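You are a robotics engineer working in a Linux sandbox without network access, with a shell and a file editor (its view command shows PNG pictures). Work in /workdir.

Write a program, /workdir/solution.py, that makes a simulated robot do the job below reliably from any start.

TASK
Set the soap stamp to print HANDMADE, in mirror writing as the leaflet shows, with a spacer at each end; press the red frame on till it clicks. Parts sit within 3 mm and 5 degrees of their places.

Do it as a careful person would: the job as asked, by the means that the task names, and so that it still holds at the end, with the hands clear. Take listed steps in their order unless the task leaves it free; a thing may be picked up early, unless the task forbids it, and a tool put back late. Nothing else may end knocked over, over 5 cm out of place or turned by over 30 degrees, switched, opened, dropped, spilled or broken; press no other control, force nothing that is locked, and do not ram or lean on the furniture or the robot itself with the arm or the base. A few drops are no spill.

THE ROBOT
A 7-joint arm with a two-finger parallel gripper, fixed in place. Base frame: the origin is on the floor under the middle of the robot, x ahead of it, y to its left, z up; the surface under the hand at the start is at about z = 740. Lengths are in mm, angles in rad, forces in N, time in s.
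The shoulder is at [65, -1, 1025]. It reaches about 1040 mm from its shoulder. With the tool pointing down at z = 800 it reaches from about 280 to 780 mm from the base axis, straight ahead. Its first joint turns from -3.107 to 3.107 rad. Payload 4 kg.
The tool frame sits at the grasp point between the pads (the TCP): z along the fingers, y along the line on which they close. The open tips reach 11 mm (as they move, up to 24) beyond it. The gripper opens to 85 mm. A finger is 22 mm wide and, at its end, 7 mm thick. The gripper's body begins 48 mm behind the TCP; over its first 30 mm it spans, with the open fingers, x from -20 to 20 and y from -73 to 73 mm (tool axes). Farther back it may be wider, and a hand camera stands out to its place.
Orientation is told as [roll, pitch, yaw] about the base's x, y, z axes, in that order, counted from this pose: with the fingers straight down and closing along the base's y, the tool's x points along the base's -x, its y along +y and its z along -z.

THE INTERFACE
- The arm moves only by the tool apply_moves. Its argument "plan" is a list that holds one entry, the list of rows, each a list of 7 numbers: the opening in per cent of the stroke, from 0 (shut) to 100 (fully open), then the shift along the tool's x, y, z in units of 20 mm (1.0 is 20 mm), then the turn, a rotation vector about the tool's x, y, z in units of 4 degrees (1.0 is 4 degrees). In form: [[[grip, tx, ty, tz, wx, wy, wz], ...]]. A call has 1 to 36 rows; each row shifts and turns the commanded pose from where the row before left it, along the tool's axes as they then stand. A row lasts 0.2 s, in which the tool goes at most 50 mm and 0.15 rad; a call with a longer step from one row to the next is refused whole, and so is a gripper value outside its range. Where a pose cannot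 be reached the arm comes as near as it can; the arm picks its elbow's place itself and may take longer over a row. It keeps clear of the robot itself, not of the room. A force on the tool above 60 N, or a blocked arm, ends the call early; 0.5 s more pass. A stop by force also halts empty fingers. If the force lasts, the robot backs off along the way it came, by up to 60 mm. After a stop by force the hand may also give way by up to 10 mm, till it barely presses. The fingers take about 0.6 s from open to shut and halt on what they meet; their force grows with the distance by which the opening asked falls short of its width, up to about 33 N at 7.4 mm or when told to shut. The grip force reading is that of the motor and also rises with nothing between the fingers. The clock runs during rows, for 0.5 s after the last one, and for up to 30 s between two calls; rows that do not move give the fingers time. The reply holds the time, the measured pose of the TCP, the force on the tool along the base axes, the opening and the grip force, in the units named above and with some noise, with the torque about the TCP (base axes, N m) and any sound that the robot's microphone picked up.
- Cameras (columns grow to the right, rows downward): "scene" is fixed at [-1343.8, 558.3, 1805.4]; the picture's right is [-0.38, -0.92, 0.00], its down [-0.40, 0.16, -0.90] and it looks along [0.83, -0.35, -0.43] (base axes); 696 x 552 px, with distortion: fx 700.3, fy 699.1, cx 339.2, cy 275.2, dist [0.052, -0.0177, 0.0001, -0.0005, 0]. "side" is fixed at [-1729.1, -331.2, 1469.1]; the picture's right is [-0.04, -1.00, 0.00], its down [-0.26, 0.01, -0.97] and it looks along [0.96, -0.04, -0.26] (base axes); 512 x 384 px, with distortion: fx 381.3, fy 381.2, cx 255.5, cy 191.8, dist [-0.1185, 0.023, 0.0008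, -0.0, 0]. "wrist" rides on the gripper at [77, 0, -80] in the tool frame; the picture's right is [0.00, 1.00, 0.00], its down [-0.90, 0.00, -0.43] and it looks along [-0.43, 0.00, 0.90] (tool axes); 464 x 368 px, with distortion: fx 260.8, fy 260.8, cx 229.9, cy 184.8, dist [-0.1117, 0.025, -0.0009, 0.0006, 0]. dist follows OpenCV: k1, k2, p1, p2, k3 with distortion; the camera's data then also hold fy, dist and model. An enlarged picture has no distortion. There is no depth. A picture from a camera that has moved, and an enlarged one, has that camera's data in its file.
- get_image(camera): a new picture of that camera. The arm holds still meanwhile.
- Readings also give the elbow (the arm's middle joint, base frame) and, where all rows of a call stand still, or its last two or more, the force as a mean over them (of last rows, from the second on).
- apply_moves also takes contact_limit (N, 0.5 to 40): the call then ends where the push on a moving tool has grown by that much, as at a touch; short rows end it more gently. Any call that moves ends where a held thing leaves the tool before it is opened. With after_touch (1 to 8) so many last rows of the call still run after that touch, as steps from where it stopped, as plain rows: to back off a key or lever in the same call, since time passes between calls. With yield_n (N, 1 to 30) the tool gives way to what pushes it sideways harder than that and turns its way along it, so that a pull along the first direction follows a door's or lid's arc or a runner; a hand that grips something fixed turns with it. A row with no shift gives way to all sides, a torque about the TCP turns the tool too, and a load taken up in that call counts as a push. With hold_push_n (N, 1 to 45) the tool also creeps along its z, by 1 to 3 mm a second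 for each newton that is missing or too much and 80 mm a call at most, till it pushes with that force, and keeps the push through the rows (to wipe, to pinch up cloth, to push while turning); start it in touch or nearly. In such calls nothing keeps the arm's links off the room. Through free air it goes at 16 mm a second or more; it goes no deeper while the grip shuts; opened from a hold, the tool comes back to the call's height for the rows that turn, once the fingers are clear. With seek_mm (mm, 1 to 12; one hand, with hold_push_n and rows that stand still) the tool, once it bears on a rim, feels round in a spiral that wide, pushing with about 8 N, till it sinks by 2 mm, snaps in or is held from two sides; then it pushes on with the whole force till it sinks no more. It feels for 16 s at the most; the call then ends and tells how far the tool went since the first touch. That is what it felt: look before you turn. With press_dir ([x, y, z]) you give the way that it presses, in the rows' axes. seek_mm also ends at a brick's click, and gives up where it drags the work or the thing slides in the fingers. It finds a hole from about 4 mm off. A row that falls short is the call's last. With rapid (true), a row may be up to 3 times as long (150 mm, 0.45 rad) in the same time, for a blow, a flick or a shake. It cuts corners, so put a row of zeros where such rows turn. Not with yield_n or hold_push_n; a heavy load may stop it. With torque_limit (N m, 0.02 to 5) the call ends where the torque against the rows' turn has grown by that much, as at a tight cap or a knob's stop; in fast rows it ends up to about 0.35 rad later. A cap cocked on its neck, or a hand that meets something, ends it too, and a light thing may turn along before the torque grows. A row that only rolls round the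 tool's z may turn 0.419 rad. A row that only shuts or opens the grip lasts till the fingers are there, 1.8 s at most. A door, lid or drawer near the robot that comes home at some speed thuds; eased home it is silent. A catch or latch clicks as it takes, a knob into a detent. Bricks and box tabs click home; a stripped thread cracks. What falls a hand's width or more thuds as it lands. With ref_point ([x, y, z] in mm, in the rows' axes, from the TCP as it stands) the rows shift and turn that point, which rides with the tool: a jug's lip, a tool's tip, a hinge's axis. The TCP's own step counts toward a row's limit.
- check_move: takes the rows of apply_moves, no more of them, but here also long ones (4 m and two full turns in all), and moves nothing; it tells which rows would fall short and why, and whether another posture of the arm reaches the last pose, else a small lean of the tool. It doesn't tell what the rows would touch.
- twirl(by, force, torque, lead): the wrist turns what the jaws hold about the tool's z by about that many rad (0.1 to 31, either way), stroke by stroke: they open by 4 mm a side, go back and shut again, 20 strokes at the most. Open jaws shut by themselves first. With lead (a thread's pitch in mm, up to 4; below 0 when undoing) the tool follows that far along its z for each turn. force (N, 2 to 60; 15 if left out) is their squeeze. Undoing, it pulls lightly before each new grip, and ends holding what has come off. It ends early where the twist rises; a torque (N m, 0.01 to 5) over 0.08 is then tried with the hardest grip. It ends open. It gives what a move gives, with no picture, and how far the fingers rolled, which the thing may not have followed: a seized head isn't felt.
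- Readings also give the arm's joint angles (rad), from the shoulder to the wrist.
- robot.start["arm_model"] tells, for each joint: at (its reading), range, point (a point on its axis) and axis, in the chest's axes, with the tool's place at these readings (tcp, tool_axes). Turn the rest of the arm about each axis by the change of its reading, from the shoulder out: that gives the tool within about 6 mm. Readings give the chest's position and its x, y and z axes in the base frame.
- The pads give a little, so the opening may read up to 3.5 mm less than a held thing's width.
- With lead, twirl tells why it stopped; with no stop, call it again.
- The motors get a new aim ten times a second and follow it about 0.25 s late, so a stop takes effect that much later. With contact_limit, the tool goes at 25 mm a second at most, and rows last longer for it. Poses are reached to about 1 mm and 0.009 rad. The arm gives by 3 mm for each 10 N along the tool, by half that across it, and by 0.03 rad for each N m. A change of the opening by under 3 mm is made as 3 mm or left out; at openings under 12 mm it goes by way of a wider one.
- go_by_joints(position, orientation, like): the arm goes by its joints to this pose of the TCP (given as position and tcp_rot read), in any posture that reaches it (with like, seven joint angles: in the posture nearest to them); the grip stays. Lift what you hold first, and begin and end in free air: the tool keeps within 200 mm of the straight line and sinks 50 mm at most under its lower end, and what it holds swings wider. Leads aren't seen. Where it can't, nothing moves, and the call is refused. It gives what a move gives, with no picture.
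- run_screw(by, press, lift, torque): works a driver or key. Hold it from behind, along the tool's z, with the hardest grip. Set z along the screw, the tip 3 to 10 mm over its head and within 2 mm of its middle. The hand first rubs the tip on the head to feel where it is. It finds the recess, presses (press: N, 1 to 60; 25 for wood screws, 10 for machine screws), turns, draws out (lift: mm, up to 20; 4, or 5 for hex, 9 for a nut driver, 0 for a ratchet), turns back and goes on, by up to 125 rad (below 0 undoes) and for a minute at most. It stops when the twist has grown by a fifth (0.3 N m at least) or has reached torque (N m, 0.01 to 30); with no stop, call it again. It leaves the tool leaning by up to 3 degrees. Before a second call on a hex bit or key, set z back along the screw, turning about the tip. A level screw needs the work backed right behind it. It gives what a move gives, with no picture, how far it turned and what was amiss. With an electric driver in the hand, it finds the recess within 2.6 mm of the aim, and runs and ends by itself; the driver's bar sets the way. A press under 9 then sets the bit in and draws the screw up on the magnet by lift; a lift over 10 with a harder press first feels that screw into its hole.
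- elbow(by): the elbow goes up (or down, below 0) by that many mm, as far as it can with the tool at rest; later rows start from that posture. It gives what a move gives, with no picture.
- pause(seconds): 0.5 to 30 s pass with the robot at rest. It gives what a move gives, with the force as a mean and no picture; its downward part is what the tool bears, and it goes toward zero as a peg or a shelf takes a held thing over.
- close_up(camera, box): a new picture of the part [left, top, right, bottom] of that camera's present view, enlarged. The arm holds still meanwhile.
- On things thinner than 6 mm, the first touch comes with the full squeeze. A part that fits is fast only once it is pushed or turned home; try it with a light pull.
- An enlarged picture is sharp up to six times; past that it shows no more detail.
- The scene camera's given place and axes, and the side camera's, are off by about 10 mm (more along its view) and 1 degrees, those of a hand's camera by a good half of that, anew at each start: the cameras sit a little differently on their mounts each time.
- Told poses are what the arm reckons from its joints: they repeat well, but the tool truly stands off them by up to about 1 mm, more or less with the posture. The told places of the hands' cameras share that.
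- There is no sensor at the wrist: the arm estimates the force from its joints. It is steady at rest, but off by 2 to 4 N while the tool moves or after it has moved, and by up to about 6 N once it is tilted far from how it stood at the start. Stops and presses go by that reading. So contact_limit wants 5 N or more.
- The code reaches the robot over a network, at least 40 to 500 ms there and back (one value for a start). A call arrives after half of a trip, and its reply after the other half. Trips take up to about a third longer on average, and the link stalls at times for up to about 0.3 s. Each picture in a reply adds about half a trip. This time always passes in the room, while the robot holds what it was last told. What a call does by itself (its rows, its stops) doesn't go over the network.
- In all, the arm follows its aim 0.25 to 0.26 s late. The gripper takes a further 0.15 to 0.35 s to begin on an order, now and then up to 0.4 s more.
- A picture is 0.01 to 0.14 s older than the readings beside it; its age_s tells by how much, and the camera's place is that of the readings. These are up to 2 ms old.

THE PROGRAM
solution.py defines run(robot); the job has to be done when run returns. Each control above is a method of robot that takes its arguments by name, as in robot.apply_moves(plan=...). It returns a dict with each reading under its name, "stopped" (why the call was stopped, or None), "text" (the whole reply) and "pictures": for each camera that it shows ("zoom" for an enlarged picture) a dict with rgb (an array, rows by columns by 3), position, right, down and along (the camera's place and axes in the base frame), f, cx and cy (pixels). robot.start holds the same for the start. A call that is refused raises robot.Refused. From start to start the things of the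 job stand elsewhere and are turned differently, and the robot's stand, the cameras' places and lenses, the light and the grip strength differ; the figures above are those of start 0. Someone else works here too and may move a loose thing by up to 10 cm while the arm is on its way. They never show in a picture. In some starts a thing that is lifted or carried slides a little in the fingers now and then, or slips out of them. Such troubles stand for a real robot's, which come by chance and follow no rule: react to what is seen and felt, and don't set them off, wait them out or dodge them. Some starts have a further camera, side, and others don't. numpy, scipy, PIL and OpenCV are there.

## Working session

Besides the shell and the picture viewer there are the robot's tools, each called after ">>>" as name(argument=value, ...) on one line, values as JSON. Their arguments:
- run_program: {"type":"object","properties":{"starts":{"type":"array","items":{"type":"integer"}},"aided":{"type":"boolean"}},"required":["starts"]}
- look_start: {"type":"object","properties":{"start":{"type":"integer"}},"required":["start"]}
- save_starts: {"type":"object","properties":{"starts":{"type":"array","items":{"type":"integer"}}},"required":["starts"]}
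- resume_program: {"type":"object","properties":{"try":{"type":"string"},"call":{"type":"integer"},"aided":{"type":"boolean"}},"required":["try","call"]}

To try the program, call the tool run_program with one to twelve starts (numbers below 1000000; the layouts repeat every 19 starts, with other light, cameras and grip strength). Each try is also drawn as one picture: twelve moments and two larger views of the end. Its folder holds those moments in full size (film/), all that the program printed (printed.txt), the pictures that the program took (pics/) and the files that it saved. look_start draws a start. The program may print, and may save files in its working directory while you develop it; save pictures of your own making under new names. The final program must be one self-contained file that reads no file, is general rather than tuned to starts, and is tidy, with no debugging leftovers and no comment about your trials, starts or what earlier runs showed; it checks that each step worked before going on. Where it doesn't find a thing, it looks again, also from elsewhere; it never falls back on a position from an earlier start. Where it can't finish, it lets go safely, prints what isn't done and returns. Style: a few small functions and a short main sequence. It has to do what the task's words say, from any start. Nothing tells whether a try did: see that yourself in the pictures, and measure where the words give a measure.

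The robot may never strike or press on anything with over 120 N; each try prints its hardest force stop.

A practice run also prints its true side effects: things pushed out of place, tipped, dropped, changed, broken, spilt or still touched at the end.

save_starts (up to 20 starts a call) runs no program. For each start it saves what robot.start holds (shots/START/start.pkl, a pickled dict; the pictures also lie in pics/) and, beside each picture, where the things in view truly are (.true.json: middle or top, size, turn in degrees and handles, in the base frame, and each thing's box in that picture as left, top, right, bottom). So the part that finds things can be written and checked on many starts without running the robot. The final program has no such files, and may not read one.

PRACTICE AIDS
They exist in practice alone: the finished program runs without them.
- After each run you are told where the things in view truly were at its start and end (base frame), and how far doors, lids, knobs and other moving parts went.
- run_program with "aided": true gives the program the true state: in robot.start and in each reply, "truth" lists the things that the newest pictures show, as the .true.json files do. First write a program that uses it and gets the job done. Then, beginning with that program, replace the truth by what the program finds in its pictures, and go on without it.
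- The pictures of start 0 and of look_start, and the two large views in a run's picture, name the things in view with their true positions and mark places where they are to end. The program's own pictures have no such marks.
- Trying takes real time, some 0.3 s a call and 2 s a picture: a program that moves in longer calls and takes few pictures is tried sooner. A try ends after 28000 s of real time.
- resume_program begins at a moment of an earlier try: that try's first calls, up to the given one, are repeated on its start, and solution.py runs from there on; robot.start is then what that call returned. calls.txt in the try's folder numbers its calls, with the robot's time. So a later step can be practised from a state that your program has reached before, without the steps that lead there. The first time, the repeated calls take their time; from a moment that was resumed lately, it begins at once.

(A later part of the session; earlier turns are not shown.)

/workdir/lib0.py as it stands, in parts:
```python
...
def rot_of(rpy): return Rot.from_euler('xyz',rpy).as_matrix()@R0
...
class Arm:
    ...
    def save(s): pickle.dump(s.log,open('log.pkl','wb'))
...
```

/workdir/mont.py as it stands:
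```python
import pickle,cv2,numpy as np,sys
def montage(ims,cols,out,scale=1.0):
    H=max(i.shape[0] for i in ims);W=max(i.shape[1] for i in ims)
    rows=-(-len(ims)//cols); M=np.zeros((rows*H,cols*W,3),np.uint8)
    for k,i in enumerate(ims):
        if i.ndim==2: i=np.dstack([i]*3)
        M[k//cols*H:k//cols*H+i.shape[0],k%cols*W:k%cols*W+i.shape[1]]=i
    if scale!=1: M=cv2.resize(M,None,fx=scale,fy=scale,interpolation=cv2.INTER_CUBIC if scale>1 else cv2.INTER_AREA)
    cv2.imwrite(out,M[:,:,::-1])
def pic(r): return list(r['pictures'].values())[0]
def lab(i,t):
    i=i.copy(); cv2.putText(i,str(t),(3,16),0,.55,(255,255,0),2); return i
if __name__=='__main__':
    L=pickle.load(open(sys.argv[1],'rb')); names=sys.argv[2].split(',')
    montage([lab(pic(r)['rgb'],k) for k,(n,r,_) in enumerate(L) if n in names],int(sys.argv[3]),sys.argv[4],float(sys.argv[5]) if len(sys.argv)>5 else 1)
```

View /workdir/v/a.png

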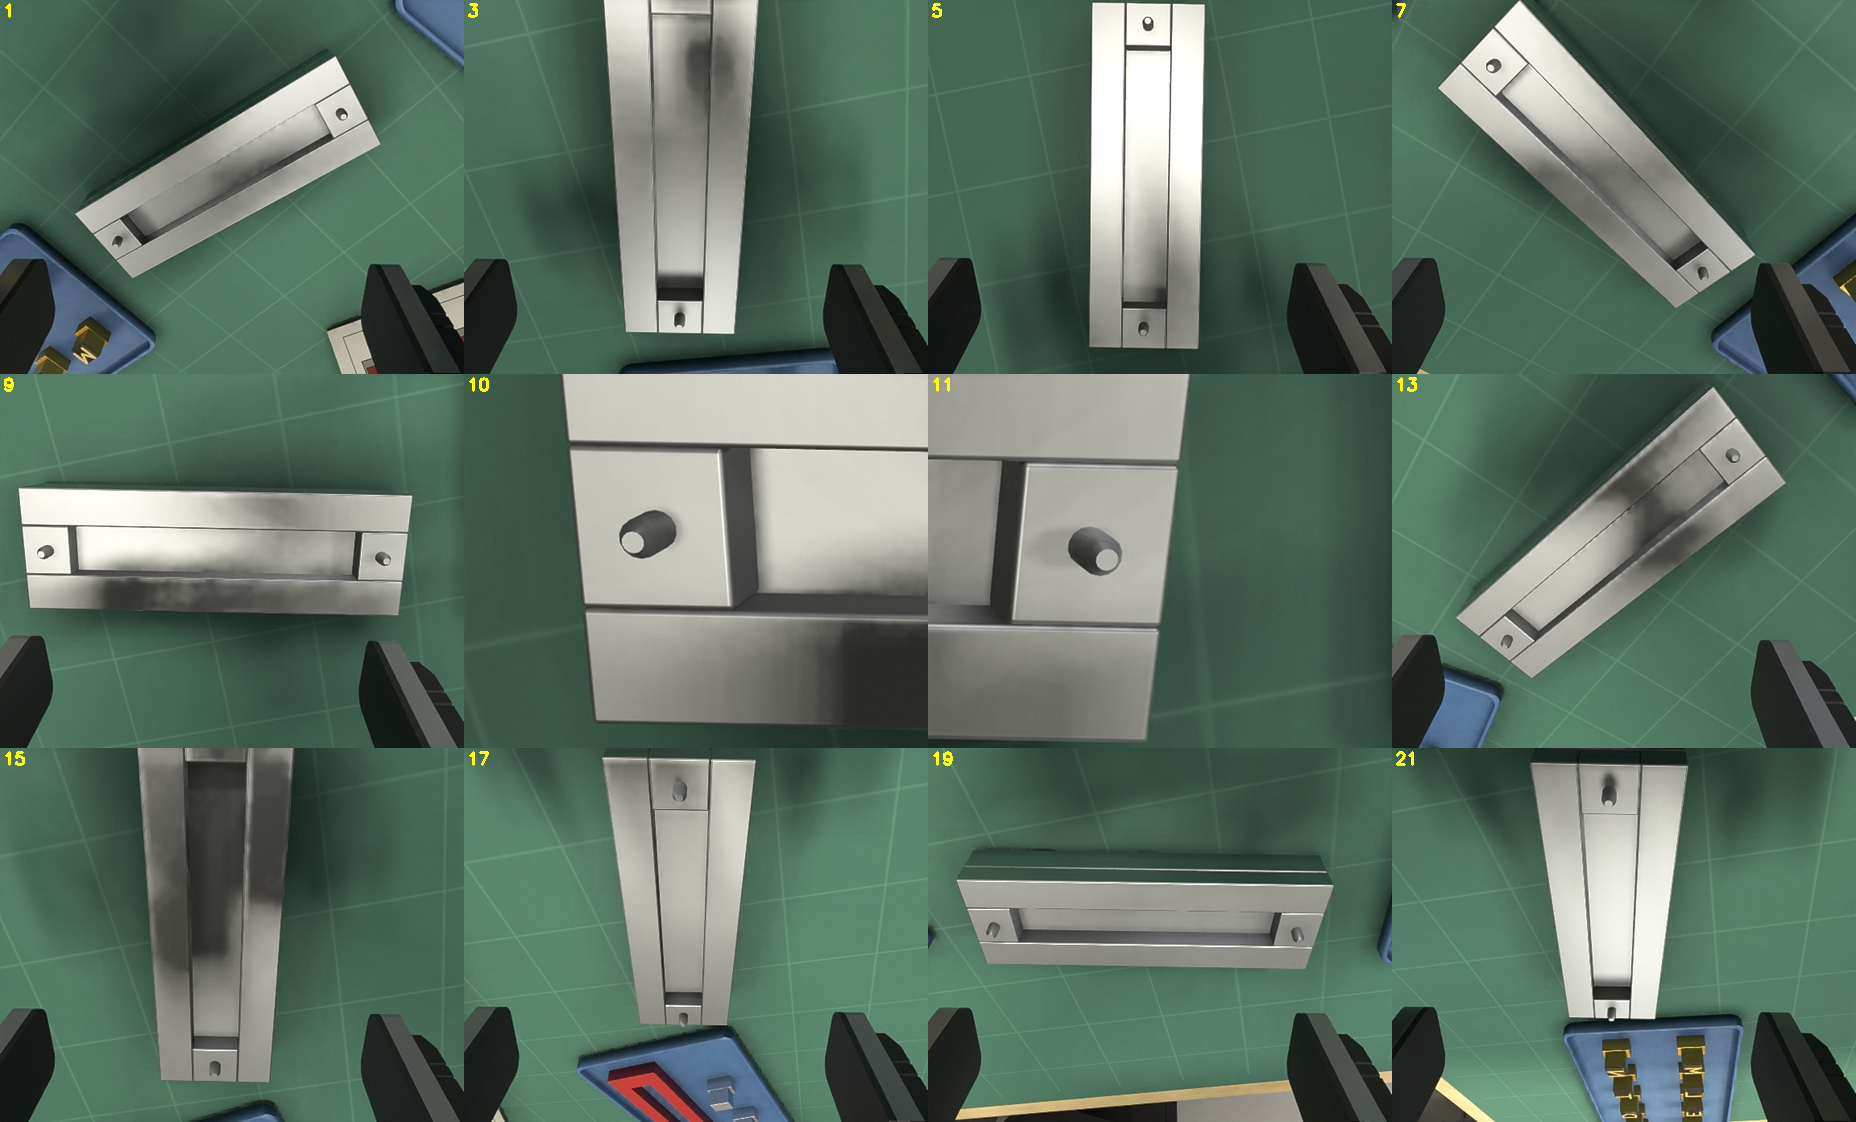

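View /workdir/v/b.png

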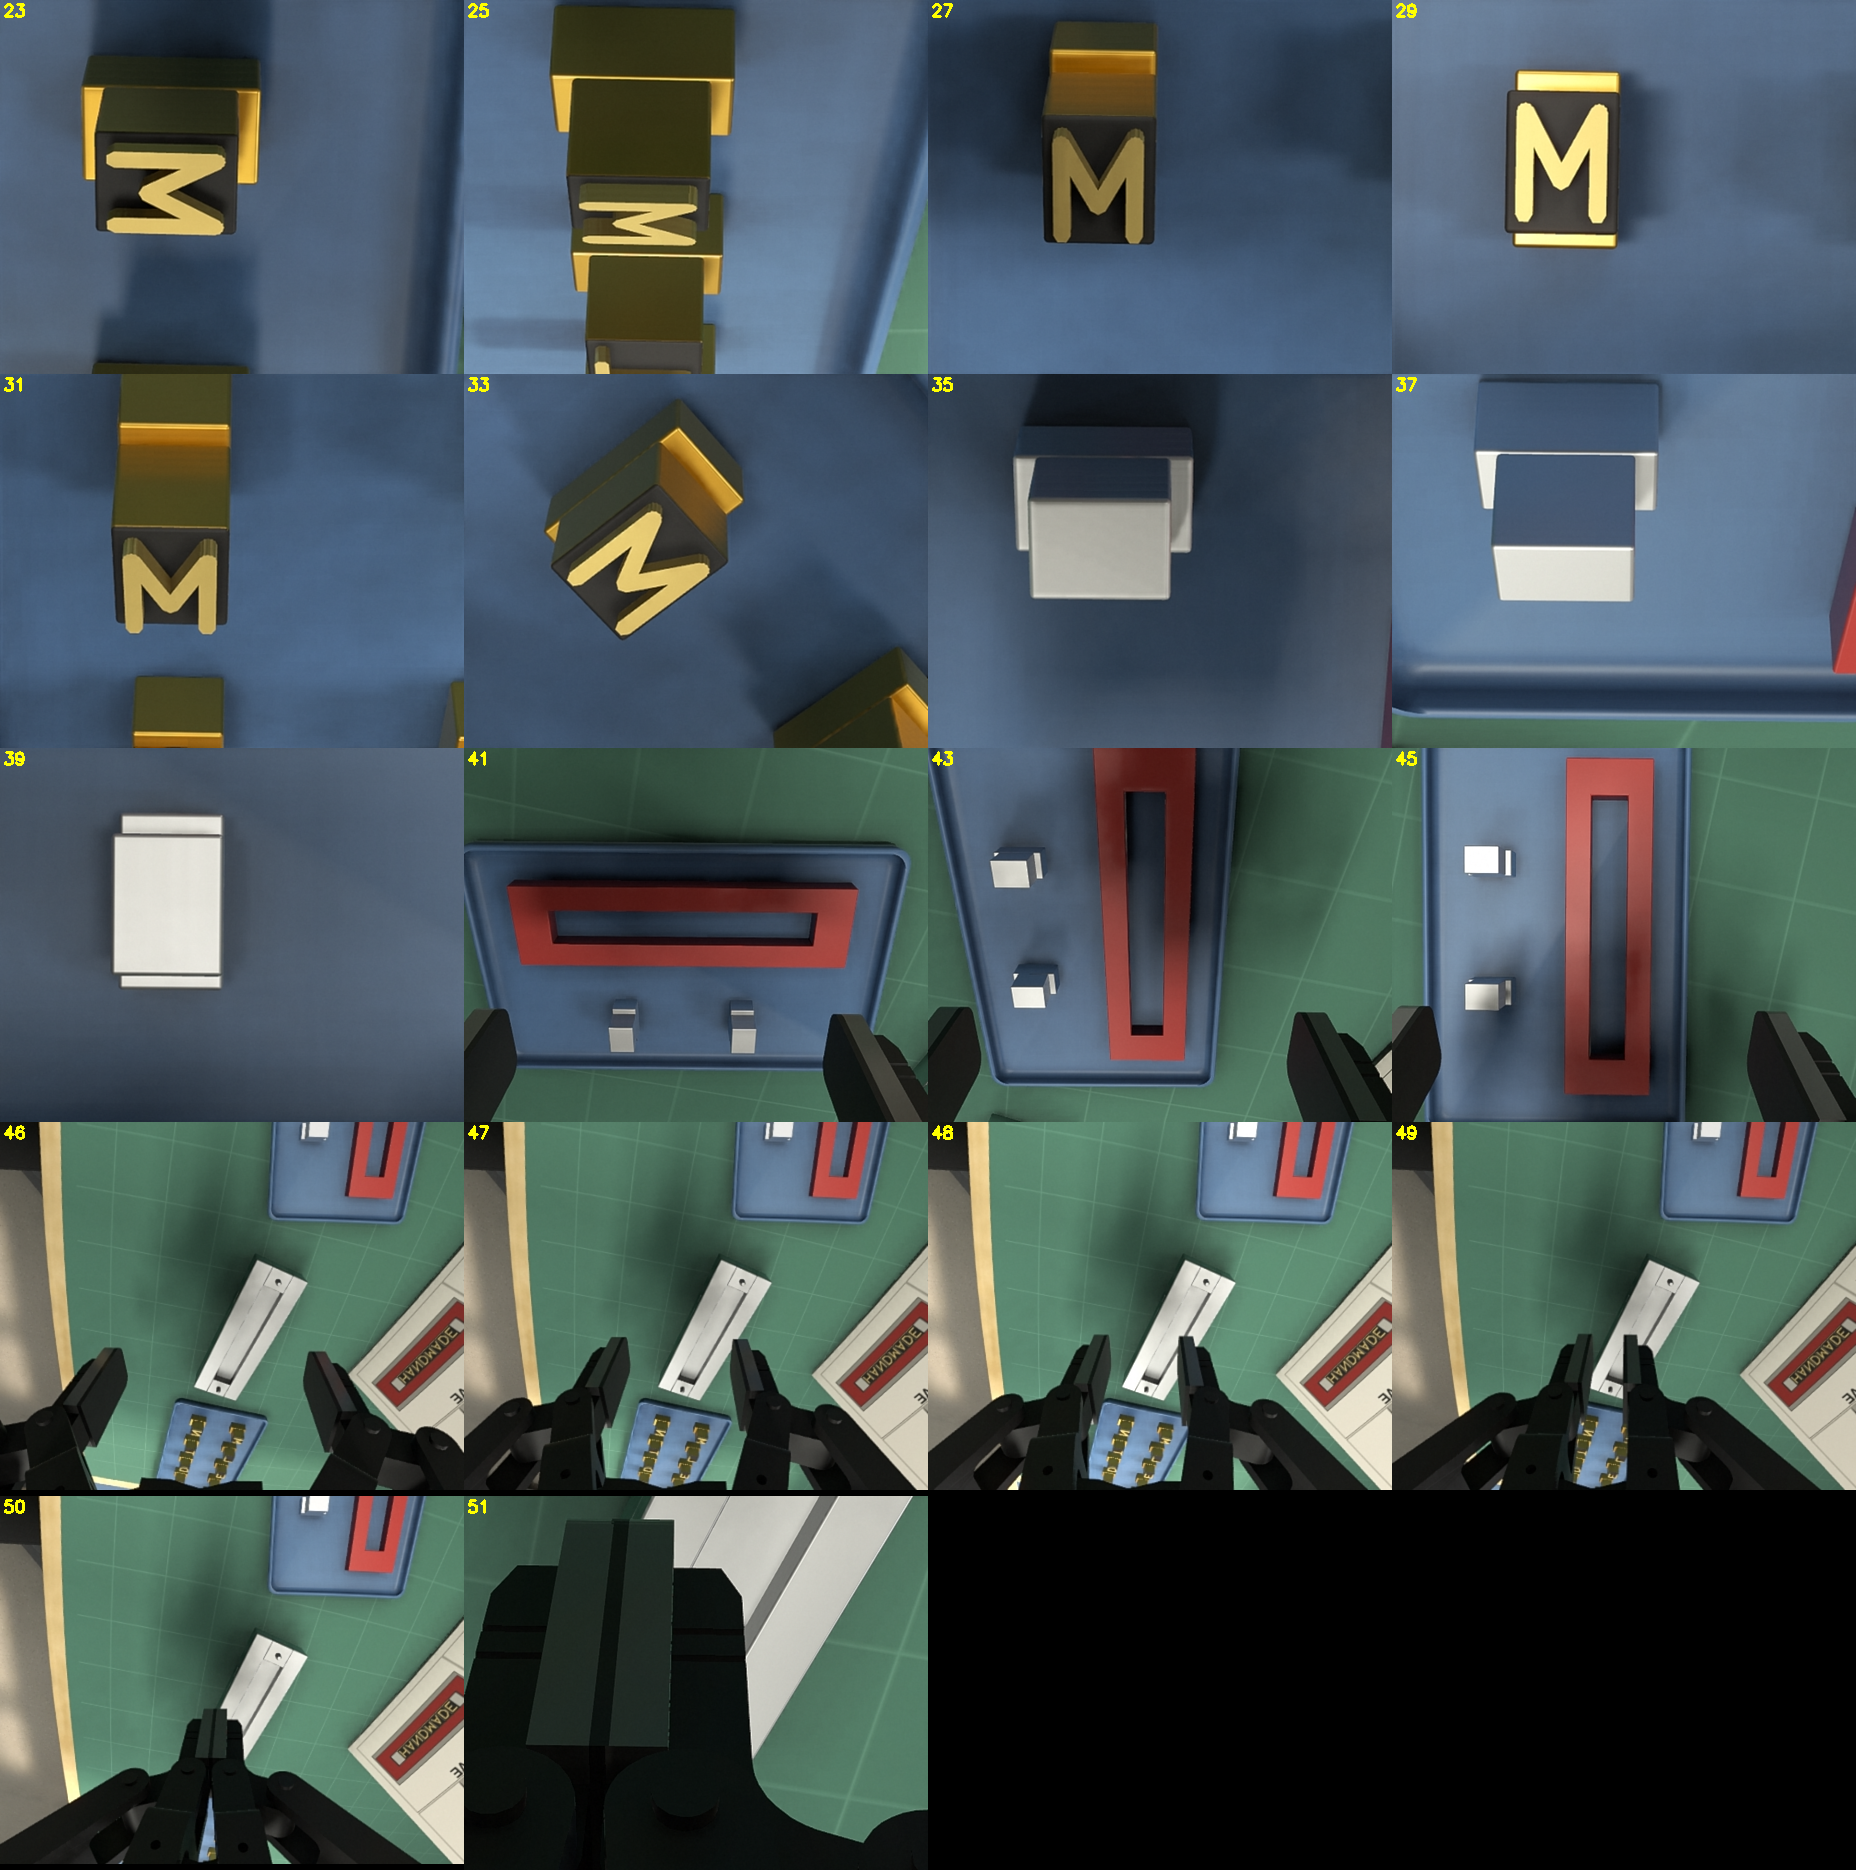

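```bash
cd /workdir; python3 -c "
import pickle,numpy as np
from lib0 import *
np.set_printoptions(precision=3,suppress=True,linewidth=200)
def show(p,d):
    R=rot_of(d['tcp_rot']); A=np.array([p['right'],p['down'],p['along']]).T
    print(R.T@(p['position']-d['position']),(R.T@A).T.ravel(),p['f'],p['cx'],p['cy'],p.get('dist'))
for s in range(19):
    d=pickle.load(open(f'shots/{s}/start.pkl','rb')); show(d['pictures']['wrist'],d)
for n,r,l in pickle.load(open('runs/003_start1/log.pkl','rb'))[:24]:
    show(list(r['pictures'].values())[0],l)
"
```

```text
[ 76.1     0.561 -80.599] [ 0.001  1.     0.    -0.903  0.001 -0.43  -0.43  -0.     0.903] 260.8 229.9 184.8 [-0.112  0.025 -0.001  0.001  0.   ]
[ 77.64    0.4   -80.255] [ 0.     1.    -0.001 -0.903  0.    -0.429 -0.429  0.001  0.903] 260.8 229.9 184.8 [-0.112  0.025 -0.001  0.001  0.   ]
[ 76.3   0.5 -80.4] [ 0.001  1.     0.001 -0.903  0.001 -0.429 -0.429 -0.001  0.903] 260.8 229.9 184.8 [-0.112  0.025 -0.001  0.001  0.   ]
[ 77.5   0.8 -80.2] [-0.     1.     0.001 -0.903  0.    -0.43  -0.43  -0.001  0.903] 260.8 229.9 184.8 [-0.112  0.025 -0.001  0.001  0.   ]
[ 76.5   0.9 -80.6] [-0.001  1.     0.002 -0.903 -0.    -0.429 -0.429 -0.003  0.903] 260.8 229.9 184.8 [-0.112  0.025 -0.001  0.001  0.   ]
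[ 77.939  -0.2   -80.756] [-0.     1.     0.001 -0.903  0.001 -0.429 -0.429 -0.001  0.903] 260.8 229.9 184.8 [-0.112  0.025 -0.001  0.001  0.   ]
[ 77.7   0.6 -81. ] [-0.002  1.    -0.002 -0.902 -0.002 -0.431 -0.431  0.001  0.902] 260.8 229.9 184.8 [-0.112  0.025 -0.001  0.001  0.   ]
[ 77.261   1.2   -80.446] [-0.001  1.    -0.001 -0.903 -0.001 -0.431 -0.431  0.     0.903] 260.8 229.9 184.8 [-0.112  0.025 -0.001  0.001  0.   ]
[ 76.9  -0.8 -80.5] [-0.001  1.    -0.003 -0.903 -0.002 -0.43  -0.43   0.002  0.903] 260.8 229.9 184.8 [-0.112  0.025 -0.001  0.001  0.   ]
[ 77.962  -0.344 -80.344] [-0.002  1.    -0.    -0.903 -0.002 -0.431 -0.431 -0.001  0.903] 260.8 229.9 184.8 [-0.112  0.025 -0.001  0.001  0.   ]
[ 76.703  -1.247 -80.7  ] [ 0.     1.     0.    -0.903  0.    -0.43  -0.43   0.     0.903] 260.8 229.9 184.8 [-0.112  0.025 -0.001  0.001  0.   ]
[ 77.037  -0.954 -80.454] [ 0.002  1.    -0.001 -0.902  0.002 -0.432 -0.432  0.002  0.902] 260.8 229.9 184.8 [-0.112  0.025 -0.001  0.001  0.   ]
[ 76.638   0.668 -80.452] [ 0.001  1.    -0.002 -0.903  0.    -0.43  -0.43   0.002  0.903] 260.8 229.9 184.8 [-0.112  0.025 -0.001  0.001  0.   ]
[ 75.7   0.7 -80.9] [-0.001  1.    -0.001 -0.903 -0.001 -0.429 -0.429  0.001  0.903] 260.8 229.9 184.8 [-0.112  0.025 -0.001  0.001  0.   ]
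[ 76.5   0.7 -80.5] [-0.001  1.     0.    -0.903 -0.001 -0.43  -0.43  -0.001  0.903] 260.8 229.9 184.8 [-0.112  0.025 -0.001  0.001  0.   ]
[ 76.9   1.2 -80.6] [ 0.001  1.     0.    -0.902  0.001 -0.432 -0.432  0.     0.902] 260.8 229.9 184.8 [-0.112  0.025 -0.001  0.001  0.   ]
[ 76.    1.1 -80.5] [-0.001  1.     0.001 -0.903 -0.001 -0.43  -0.43  -0.001  0.903] 260.8 229.9 184.8 [-0.112  0.025 -0.001  0.001  0.   ]
[ 77.6   1.3 -80.8] [-0.001  1.     0.    -0.903 -0.001 -0.43  -0.43  -0.     0.903] 260.8 229.9 184.8 [-0.112  0.025 -0.001  0.001  0.   ]
[ 78.24   -0.743 -80.657] [-0.     1.     0.001 -0.903  0.    -0.43  -0.43  -0.001  0.903] 260.8 229.9 184.8 [-0.112  0.025 -0.001  0.001  0.   ]
[ 77.539   0.4   -80.655] [ 0.001  1.     0.    -0.903  0.001 -0.429 -0.429  0.     0.903] 260.8 229.9 184.8 [-0.112  0.025 -0.001  0.001  0.   ]
[ 77.539   0.3   -80.755] [ 0.001  1.    -0.    -0.903  0.001 -0.429 -0.429  0.001  0.903] 444.3 234.0 187.0 None
[ 77.516  -0.189 -80.268] [ 0.001  1.     0.    -0.904  0.001 -0.429 -0.429  0.001  0.904] 260.8 229.9 184.8 [-0.112  0.025 -0.001  0.001  0.   ]
[ 77.571  -0.272 -80.267] [ 0.002  1.     0.    -0.904  0.002 -0.429 -0.429  0.001  0.904] 444.3 232.1 187.0 None
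[ 77.922   0.14  -80.057] [-0.001  1.     0.001 -0.903 -0.    -0.43  -0.43  -0.002  0.903] 260.8 229.9 184.8 [-0.112  0.025 -0.001  0.001  0.   ]
[ 77.933   0.056 -79.944] [-0.001  1.     0.002 -0.903 -0.    -0.43  -0.43  -0.002  0.903] 444.2 232.0 186.1 None
[ 77.669  -0.556 -80.591] [-0.     1.     0.001 -0.902  0.    -0.431 -0.431 -0.001  0.902] 260.8 229.9 184.8 [-0.112  0.025 -0.001  0.001  0.   ]
[ 77.571  -0.538 -80.592] [-0.     1.     0.001 -0.902  0.001 -0.431 -0.431 -0.001  0.902] 444.2 232.0 186.1 None
[ 76.855  -0.809 -80.662] [ 0.001  1.     0.001 -0.902  0.002 -0.431 -0.431 -0.     0.902] 260.8 229.9 184.8 [-0.112  0.025 -0.001  0.001  0.   ]
[ 76.991  -0.838 -80.634] [ 0.002  1.     0.001 -0.902  0.002 -0.432 -0.431 -0.     0.902] 444.5 232.0 189.8 None
[ 76.991  -0.838 -80.634] [ 0.002  1.     0.001 -0.902  0.002 -0.432 -0.432 -0.     0.902] 1487.6 807.8 200.0 None
[ 76.97   -0.838 -80.536] [ 0.002  1.     0.001 -0.902  0.002 -0.432 -0.432 -0.     0.902] 1494.4 -340.8 194.0 None
[ 76.266  -0.474 -80.454] [ 0.001  1.     0.    -0.902  0.001 -0.431 -0.431  0.     0.902] 260.8 229.9 184.8 [-0.112  0.025 -0.001  0.001  0.   ]
[ 76.266  -0.474 -80.354] [ 0.001  1.     0.    -0.903  0.001 -0.431 -0.431  0.     0.902] 444.5 232.0 188.9 None
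[ 76.145  -0.029 -80.529] [ 0.001  1.    -0.002 -0.902  0.    -0.431 -0.431  0.002  0.902] 260.8 229.9 184.8 [-0.112  0.025 -0.001  0.001  0.   ]
[ 76.145  -0.029 -80.629] [ 0.001  1.    -0.001 -0.902  0.001 -0.431 -0.431  0.002  0.902] 444.5 233.9 188.9 None
[ 76.276   0.375 -80.117] [-0.001  1.    -0.001 -0.902 -0.001 -0.431 -0.431  0.001  0.902] 260.8 229.9 184.8 [-0.112  0.025 -0.001  0.001  0.   ]
[ 76.438   0.512 -79.75 ] [ 0.001  1.     0.003 -0.901  0.002 -0.434 -0.434 -0.002  0.901] 444.3 234.0 187.0 None
[ 76.735  -0.614 -80.051] [ 0.001  1.     0.001 -0.902  0.001 -0.432 -0.432 -0.     0.902] 260.8 229.9 184.8 [-0.112  0.025 -0.001  0.001  0.   ]
[ 76.713  -0.53  -79.94 ] [ 0.     1.     0.001 -0.902  0.001 -0.432 -0.432 -0.001  0.902] 444.3 232.1 187.9 None
[ 77.758  -0.366 -79.997] [ 0.     1.     0.001 -0.903  0.    -0.43  -0.43  -0.001  0.903] 260.8 229.9 184.8 [-0.112  0.025 -0.001  0.001  0.   ]
[ 77.657  -0.198 -79.955] [-0.001  1.     0.001 -0.903 -0.    -0.43  -0.43  -0.001  0.903] 444.3 232.1 187.0 None
[ 77.675  -0.414 -80.499] [ 0.001  1.    -0.001 -0.903  0.001 -0.43  -0.43   0.002  0.903] 260.8 229.9 184.8 [-0.112  0.025 -0.001  0.001  0.   ]
[ 77.534  -0.404 -80.399] [ 0.002  1.    -0.001 -0.903  0.001 -0.431 -0.431  0.002  0.903] 1564.3 222.5 182.4 None
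```

```bash
cd /workdir; cat > meas.py <<'EOF'
import numpy as np, cv2, pickle
from scipy.spatial.transform import Rotation as Rot
from scipy.optimize import least_squares
from scipy.ndimage import map_coordinates, gaussian_filter1d
from mont import *
np.set_printoptions(precision=2,suppress=True,linewidth=200)
def rv(v): return Rot.from_rotvec(v).as_matrix()
def rz(a): return rv([0,0,a])
class V:
    def __init__(s,p):
        s.rgb=p['rgb']; s.c=np.array(p['position'],float); A=np.array([p['right'],p['down'],p['along']]).T
        u,_,v=np.linalg.svd(A); s.A=u@v; s.f=p['f']; s.cc=np.array([p['cx'],p['cy']]); s.dist=p.get('dist')
        s.im=cv2.GaussianBlur(s.rgb.astype(np.float32),(0,0),.7)
    def pose(s,m): return s.c+s.A@m[:3], s.A@rv(np.radians(m[3:6]))
    def proj(s,P,m):
        c,A=s.pose(m); q=(np.asarray(P)-c)@A; x=q[...,:2]/q[...,2:]
        if s.dist is not None:
            k1,k2,p1,p2,_=s.dist; r=(x**2).sum(-1,keepdims=True); a,b=x[...,:1],x[...,1:]
            x=x*(1+k1*r+k2*r*r)+np.concatenate([2*p1*a*b+p2*(r+2*a*a),p1*(r+2*b*b)+2*p2*a*b],-1)
        return x*s.f+s.cc
    def sample(s,uv,im=None):
        im=s.im if im is None else im
        return cv2.remap(im,uv[...,0].astype(np.float32),uv[...,1].astype(np.float32),cv2.INTER_LINEAR,borderMode=cv2.BORDER_REPLICATE)
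def find(v,a,b,m,rng,n=12,im=None,sign=0):
    t=(np.arange(n)+.5)/n; P=a+(b-a)*t[:,None]
    uv=v.proj(P,m); d=v.proj(P+(b-a)*1e-3,m)-uv; d/=np.linalg.norm(d,axis=1,keepdims=True); nr=d[:,::-1]*[1,-1]
    o=np.arange(-rng,rng+.01,.5)
    S=sum(v.sample(uv[:,None]+nr[:,None]*o[None,:,None]+k*d[:,None],im) for k in (-2,0,2))/3
    g=np.gradient(S,axis=1); g=np.linalg.norm(g,axis=2) if g.ndim==3 else (g*sign if sign else abs(g))
    k=np.clip(g.argmax(1),1,len(o)-2); i=np.arange(n); y0,y1,y2=g[i,k-1],g[i,k],g[i,k+1]
    off=o[k]+.5*np.clip(.5*(y0-y2)/(y0-2*y1+y2-1e-9),-1,1)
    q=uv+nr*off[:,None]; H,W=v.rgb.shape[:2]
    ok=(q[:,0]>3)&(q[:,0]<W-4)&(q[:,1]>3)&(q[:,1]<H-4)&(uv[:,0]>0)&(uv[:,0]<W)&(uv[:,1]>0)&(uv[:,1]<H)
    return t[ok],q[ok],nr[ok]
def draw(v,segs,m,z=2):
    im=cv2.resize(v.rgb,None,fx=z,fy=z,interpolation=cv2.INTER_CUBIC)
    for a,b in segs:
        uv=(v.proj(a+(b-a)*np.linspace(0,1,20)[:,None],m)+.5)*z-.5
        cv2.polylines(im,[(uv*16).astype(np.int32)],False,(255,0,255),1,cv2.LINE_AA,4)
    return im
def rect(l,w,z,x0=0,y0=0):
    c=np.array([[-l/2,-w/2,z],[l/2,-w/2,z],[l/2,w/2,z],[-l/2,w/2,z]])+[x0,y0,0]; return [(c[i],c[(i+1)%4]) for i in range(4)]
def place(segs,x,y,z,yaw):
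    R=rz(np.radians(yaw)); return [(R@a+[x,y,z],R@b+[x,y,z]) for a,b in segs]
EOF
cat > m1.py <<'EOF'
from meas import *
L=pickle.load(open('runs/003_start1/log.pkl','rb'))
Vs=[V(pic(r)) for n,r,l in L if n=='stampz']
for v in Vs:
    f=v.im+8; v.ch=(np.log(f[...,1])-np.log(f[...,0])).astype(np.float32)
x=np.array([5,0,0,0,0,0, 518,280,763,123,160,52.])
def model(x): return place(rect(x[10],x[11],0),*x[6:10])
for rng in (30,20,10,5,3,3):
    obs=[(i,j,*find(v,a,b,x[:6],rng,im=v.ch if rng>4 else None)) for i,v in enumerate(Vs) for j,(a,b) in enumerate(model(x))]
    def res(x,parts=False):
        M=model(x); r=[((Vs[i].proj(M[j][0]+(M[j][1]-M[j][0])*t[:,None],x[:6])-q)*nr).sum(1) for i,j,t,q,nr in obs]
        return r if parts else np.concatenate(r+[(x[10:]-[160,52])*(5 if rng>4 else .1)])
    s=least_squares(res,x,loss='soft_l1',f_scale=1); x=s.x; print(rng,x,np.median(abs(s.fun)))
print(np.array([np.median(r) if len(r) else 0 for r in res(x,True)]).reshape(-1,4))
np.save('x1.npy',x)
montage([draw(v,model(x),x[:6],1) for v in Vs],4,'v/a.png')
EOF
python3 m1.py
```

```text
30 [  6.18   3.18  -4.96   0.01   0.24  -1.39 517.07 281.05 764.47 123.45 159.99  52.09] 0.2593431615662095
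20 [  6.17   3.06  -5.02  -0.04   0.23  -1.26 517.07 281.08 764.42 123.34 159.98  52.13] 0.18738957437598036
10 [  6.13   3.09  -5.02  -0.03   0.24  -1.32 517.06 281.09 764.41 123.4  159.99  52.12] 0.19777339320601073
5 [  6.11   3.08  -5.01  -0.04   0.25  -1.33 517.06 281.09 764.41 123.41 159.99  52.12] 0.18920608604891437
3 [  5.97   2.43  -4.49  -0.19   0.28  -1.36 517.09 281.1  764.24 123.46 158.83  51.14] 0.17780783691990415
3 [  5.98   2.39  -4.66  -0.19   0.28  -1.36 517.1  281.1  764.22 123.46 158.98  51.19] 0.18425389080293686
[[-0.07  0.08  0.56 -0.04]
 [ 0.12  0.   -0.14  0.32]
 [-0.29  0.12 -0.02 -0.38]
 [ 0.62 -0.15 -0.07 -0.03]
 [-0.22 -0.06  0.78  0.06]
 [-0.12 -0.1  -0.01 -0.09]
 [ 0.13 -0.04 -0.51  0.  ]
 [ 0.03  0.34 -0.54 -0.  ]
 [ 0.09 -0.12  0.48  0.18]
 [-0.33  0.16 -0.36 -0.08]]
```

```bash
cd /workdir; cat > m2.py <<'EOF'
from meas import *
L=pickle.load(open('runs/003_start1/log.pkl','rb'))
x=np.load('x1.npy'); m=x[:6]
def ortho(v,o,u,w,ru,rw,res,grid=1):
    a=np.arange(ru[0],ru[1],1/res); b=np.arange(rw[1],rw[0],-1/res)
    P=np.array(o)+a[None,:,None]*u+b[:,None,None]*w
    im=v.sample(v.proj(P,m),v.rgb).copy()
    im=(255*(im/255.)**.7).astype(np.uint8)
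    for t in np.arange(np.ceil(ru[0]),ru[1],grid):
        k=int(round((t-ru[0])*res)); l=14 if t%5==0 else 6; im[:l,k]=(255,0,255); im[-l:,k]=(255,0,255)
        if t%5==0: cv2.putText(im,'%d'%t,(k+2,26),0,.4,(255,0,255))
    for t in np.arange(np.ceil(rw[0])+1,rw[1],grid):
        k=int(round((rw[1]-t)*res)); l=14 if t%5==0 else 6; im[k,:l]=(255,0,255); im[k,-l:]=(255,0,255)
        if t%5==0: cv2.putText(im,'%d'%t,(16,k+4),0,.4,(255,0,255))
    return im
if __name__=='__main__':
    R=rz(np.radians(x[9])); o=x[6:9]
    ims=[ortho(V(pic(L[10][1])),o,R[:,0],R[:,1],(52,82),(-15,15),20),ortho(V(pic(L[11][1])),o,R[:,0],R[:,1],(-82,-52),(-15,15),20)]
    ims+=[ortho(V(pic(L[10][1])),o+[0,0,7],R[:,0],R[:,1],(52,82),(-15,15),20)]
    ims+=[ortho(V(pic(L[10][1])),o+R[:,0]*61,R[:,1],R[:,2],(-15,15),(-20,10),20)]
    ims+=[ortho(V(pic(L[11][1])),o-R[:,0]*61,R[:,1],R[:,2],(-15,15),(-20,10),20)]
    ims+=[ortho(V(pic(L[11][1])),o+[0,0,7],R[:,0],R[:,1],(-82,-52),(-15,15),20)]
    montage(ims,3,'v/a.png')
    ims=[]
    R=rz(np.radians(-49)); o=np.array([640.3,193.8,768])
    for k,dz in ((29,0),(29,-2),(29,-16),(23,0),(23,-2),(23,-16)):
        ims.append(ortho(V(pic(L[k][1])),o+[0,0,dz],R[:,0],R[:,1],(-15,15),(-15,15),20))
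    ims.append(ortho(V(pic(L[25][1])),o-6*R[:,0],R[:,1],R[:,2],(-15,15),(-27,3),20))
    ims.append(ortho(V(pic(L[23][1])),o-6*R[:,0],R[:,1],R[:,2],(-15,15),(-27,3),20))
    R=rz(np.radians(-34)); o=np.array([390.3,424.8,765.5])
    ims.append(ortho(V(pic(L[37][1])),o-6*R[:,0],R[:,1],R[:,2],(-15,15),(-27,3),20))
    montage(ims,3,'v/b.png')
EOF
python3 m2.py
```

```text
(no output)
```

View /workdir/v/a.png

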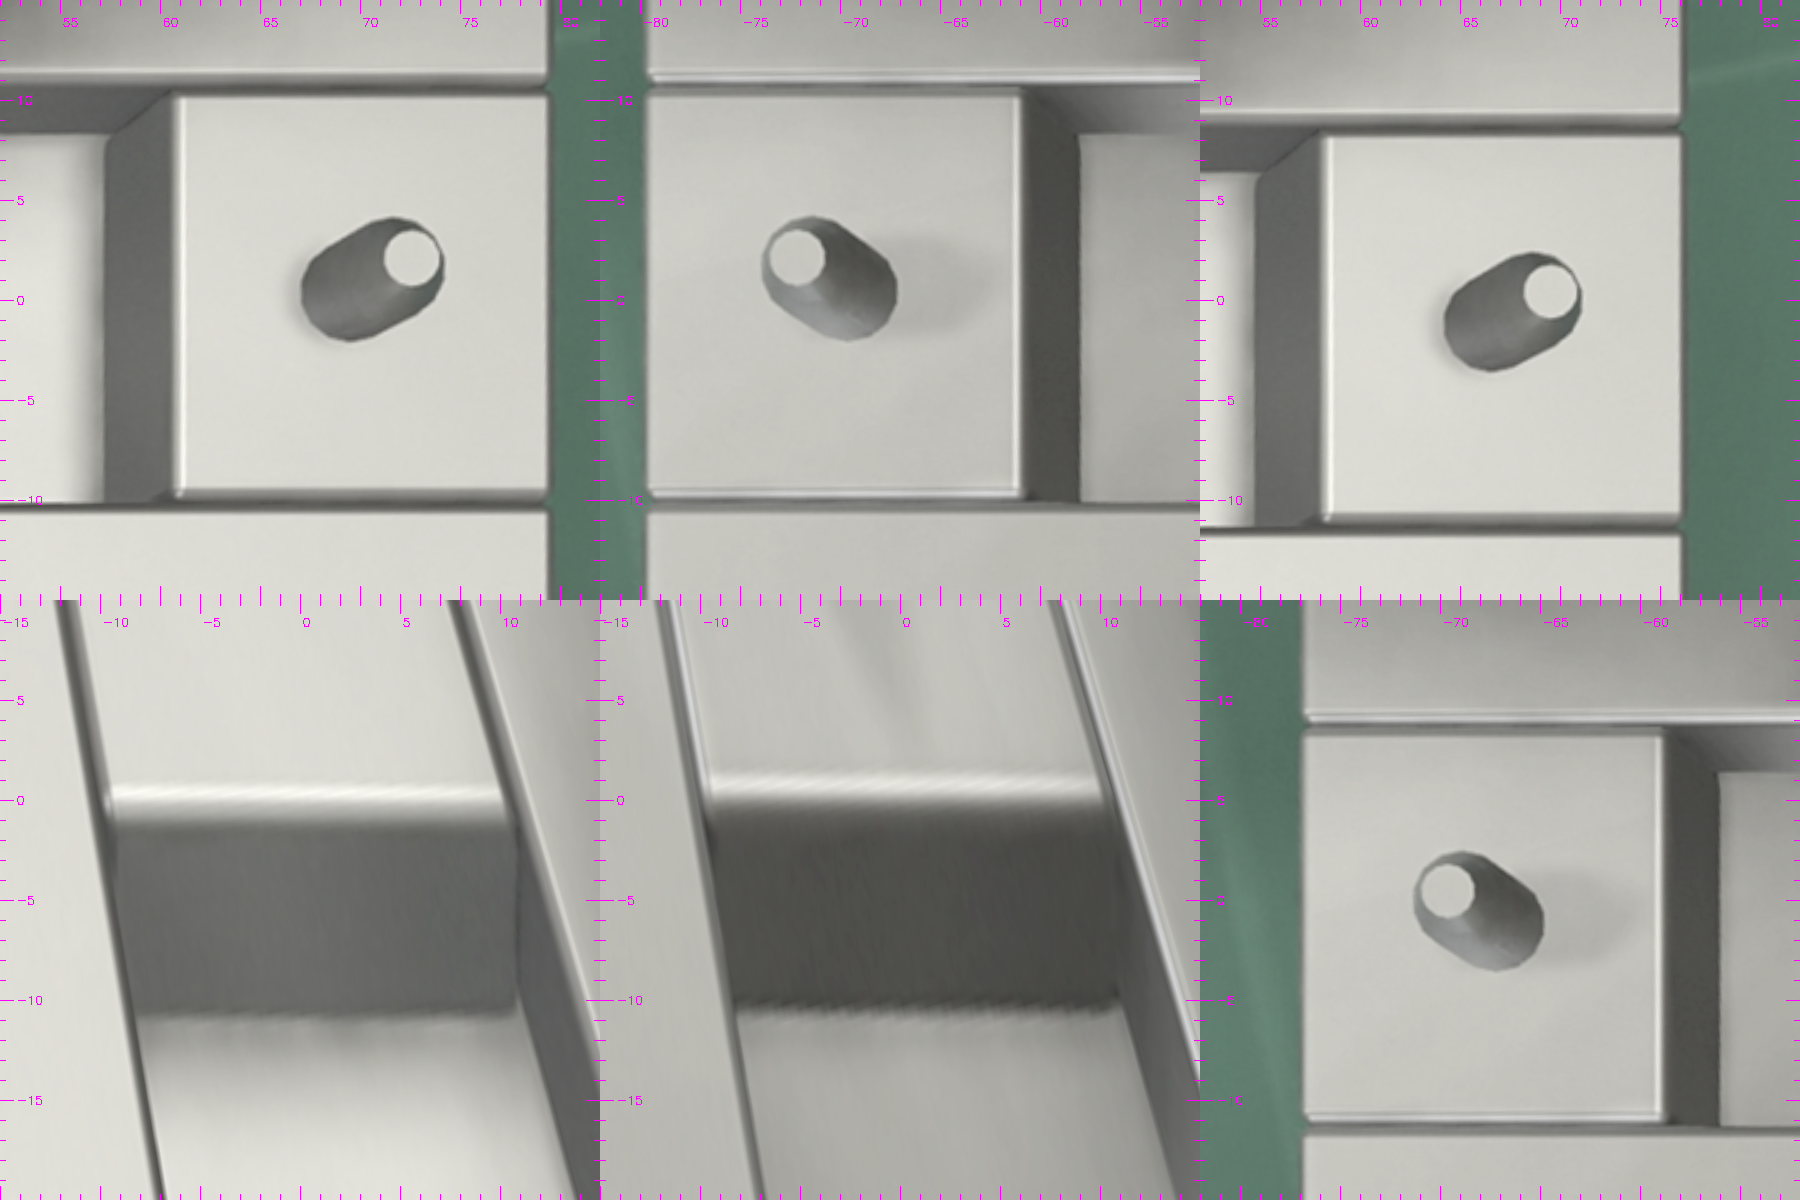

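View /workdir/v/b.png

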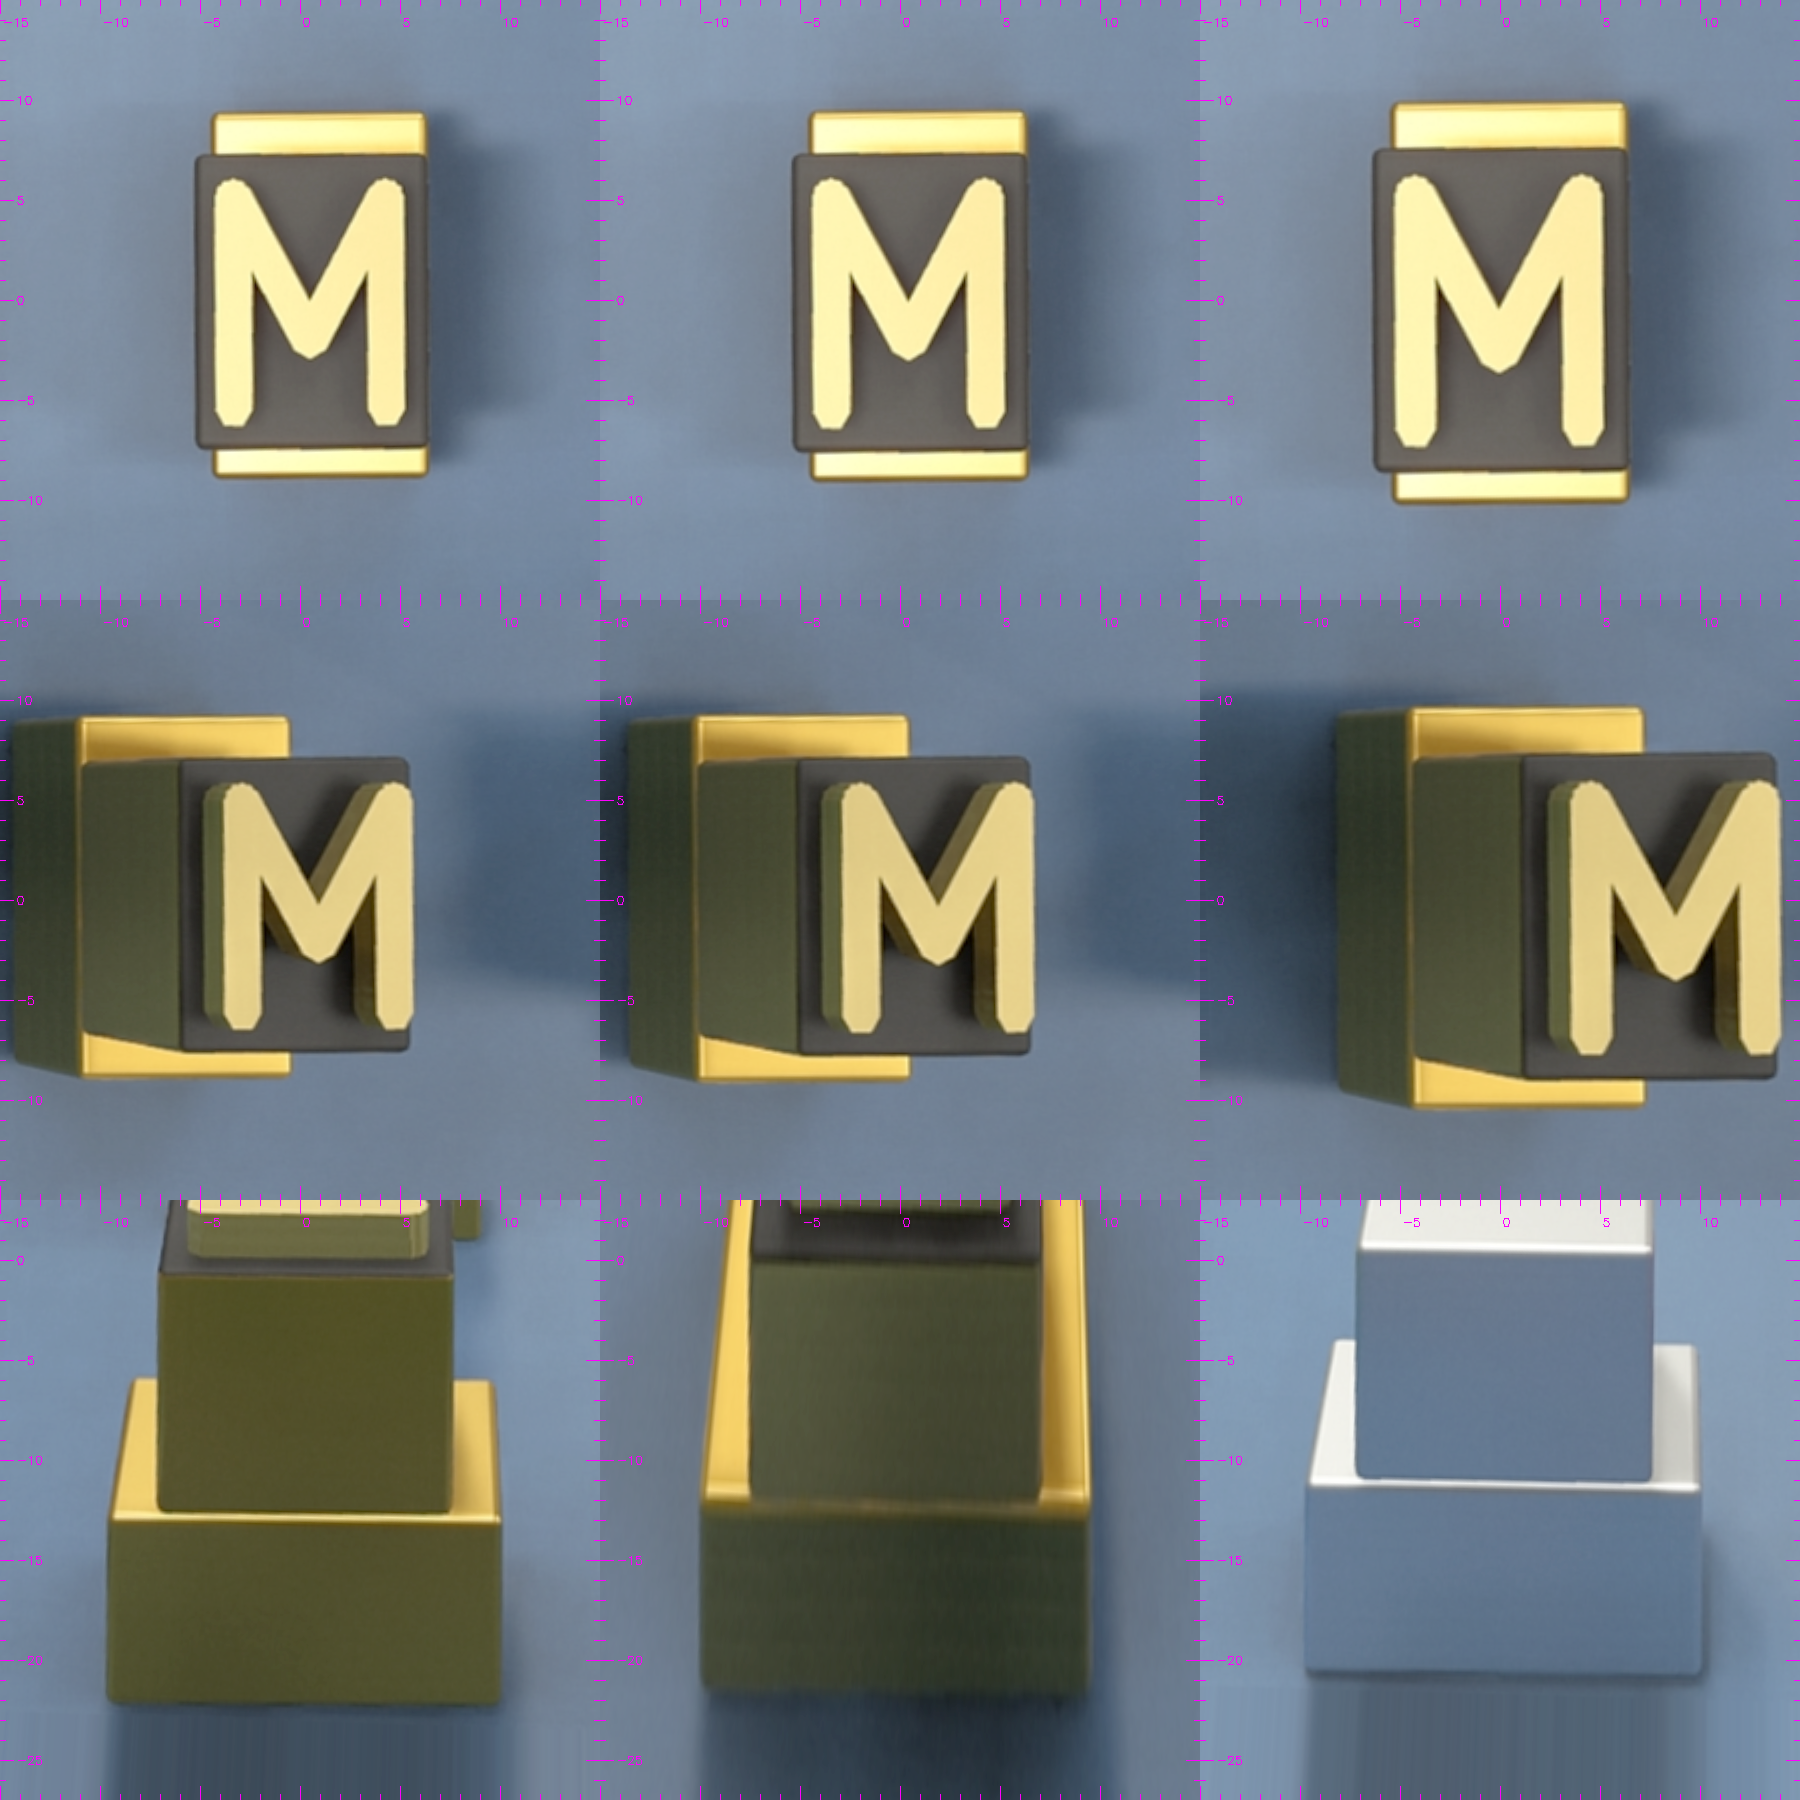

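```bash
cd /workdir; cat > m3.py <<'EOF'
from meas import *
L=pickle.load(open('runs/003_start1/log.pkl','rb'))
m=np.zeros(6)
def shift(v1,v2):
    # warp v2 (higher zoom) into v1's pixel grid and find the offset
    H,W=v1.rgb.shape[:2]; z=3
    yy,xx=np.mgrid[:v2.rgb.shape[0],:v2.rgb.shape[1]].astype(float)
    d=np.dstack([(xx-v2.cc[0])/v2.f,(yy-v2.cc[1])/v2.f,np.ones_like(xx)])@v2.A.T
    uv=v1.proj(v1.c+d*100,m); a=v1.sample(uv,v1.rgb.astype(np.float32)).mean(2); b=cv2.GaussianBlur(v2.rgb.astype(np.float32).mean(2),(0,0),.5*v2.f/v1.f)
    w=np.eye(2,3,dtype=np.float32)
    cc,w=cv2.findTransformECC(b,a,w,cv2.MOTION_AFFINE,(3,100,1e-6),None,1)
    c=np.array([232,187,1.]); return (w@c-c[:2]),w[0,0],w[1,1],v2.f/v1.f
for i,j in ((0,1),(2,3),(4,5),(8,9),(9,10),(9,11),(8,10),(8,11),(22,23),(24,25),(26,27),(34,35),(50,51)):
    print(i,j,shift(V(pic(L[i][1])),V(pic(L[j][1]))))
EOF
python3 m3.py
```

```text
0 1 (array([-0.64, -0.32]), np.float32(1.0007111), np.float32(1.0000113), 1.7036042944785277)
2 3 (array([-0.44, -0.64]), np.float32(1.000105), np.float32(1.0006264), 1.7036042944785277)
4 5 (array([-0.27, -0.46]), np.float32(1.0015768), np.float32(1.0007339), 1.7032208588957054)
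8 9 (array([-0.61, -0.54]), np.float32(1.0005276), np.float32(1.0015621), 1.7043711656441718)
9 10 (array([-1.25, -0.85]), np.float32(1.0006561), np.float32(1.0031697), 3.346681664791901)
9 11 (array([-1.14, -1.54]), np.float32(1.0009338), np.float32(1.0003524), 3.361979752530934)
8 10 (array([-3.61, -2.65]), np.float32(0.9998836), np.float32(1.004614), 5.703987730061349)
8 11 (array([-2.64, -3.43]), np.float32(1.0041254), np.float32(1.0010817), 5.730061349693251)
22 23 (array([-1.46, -0.87]), np.float32(0.9971939), np.float32(1.0099347), 5.998082822085889)
24 25 (array([-4.93, -0.22]), np.float32(0.99993336), np.float32(1.0087835), 6.005368098159509)
26 27 (array([-2.57, -3.02]), np.float32(1.014017), np.float32(0.9815802), 6.005368098159509)
34 35 (array([-4.08, -1.28]), np.float32(0.98316646), np.float32(1.012435), 5.998082822085889)
50 51 (array([-2.24, -0.95]), np.float32(0.9980126), np.float32(0.99833095), 4.539110429447852)
```

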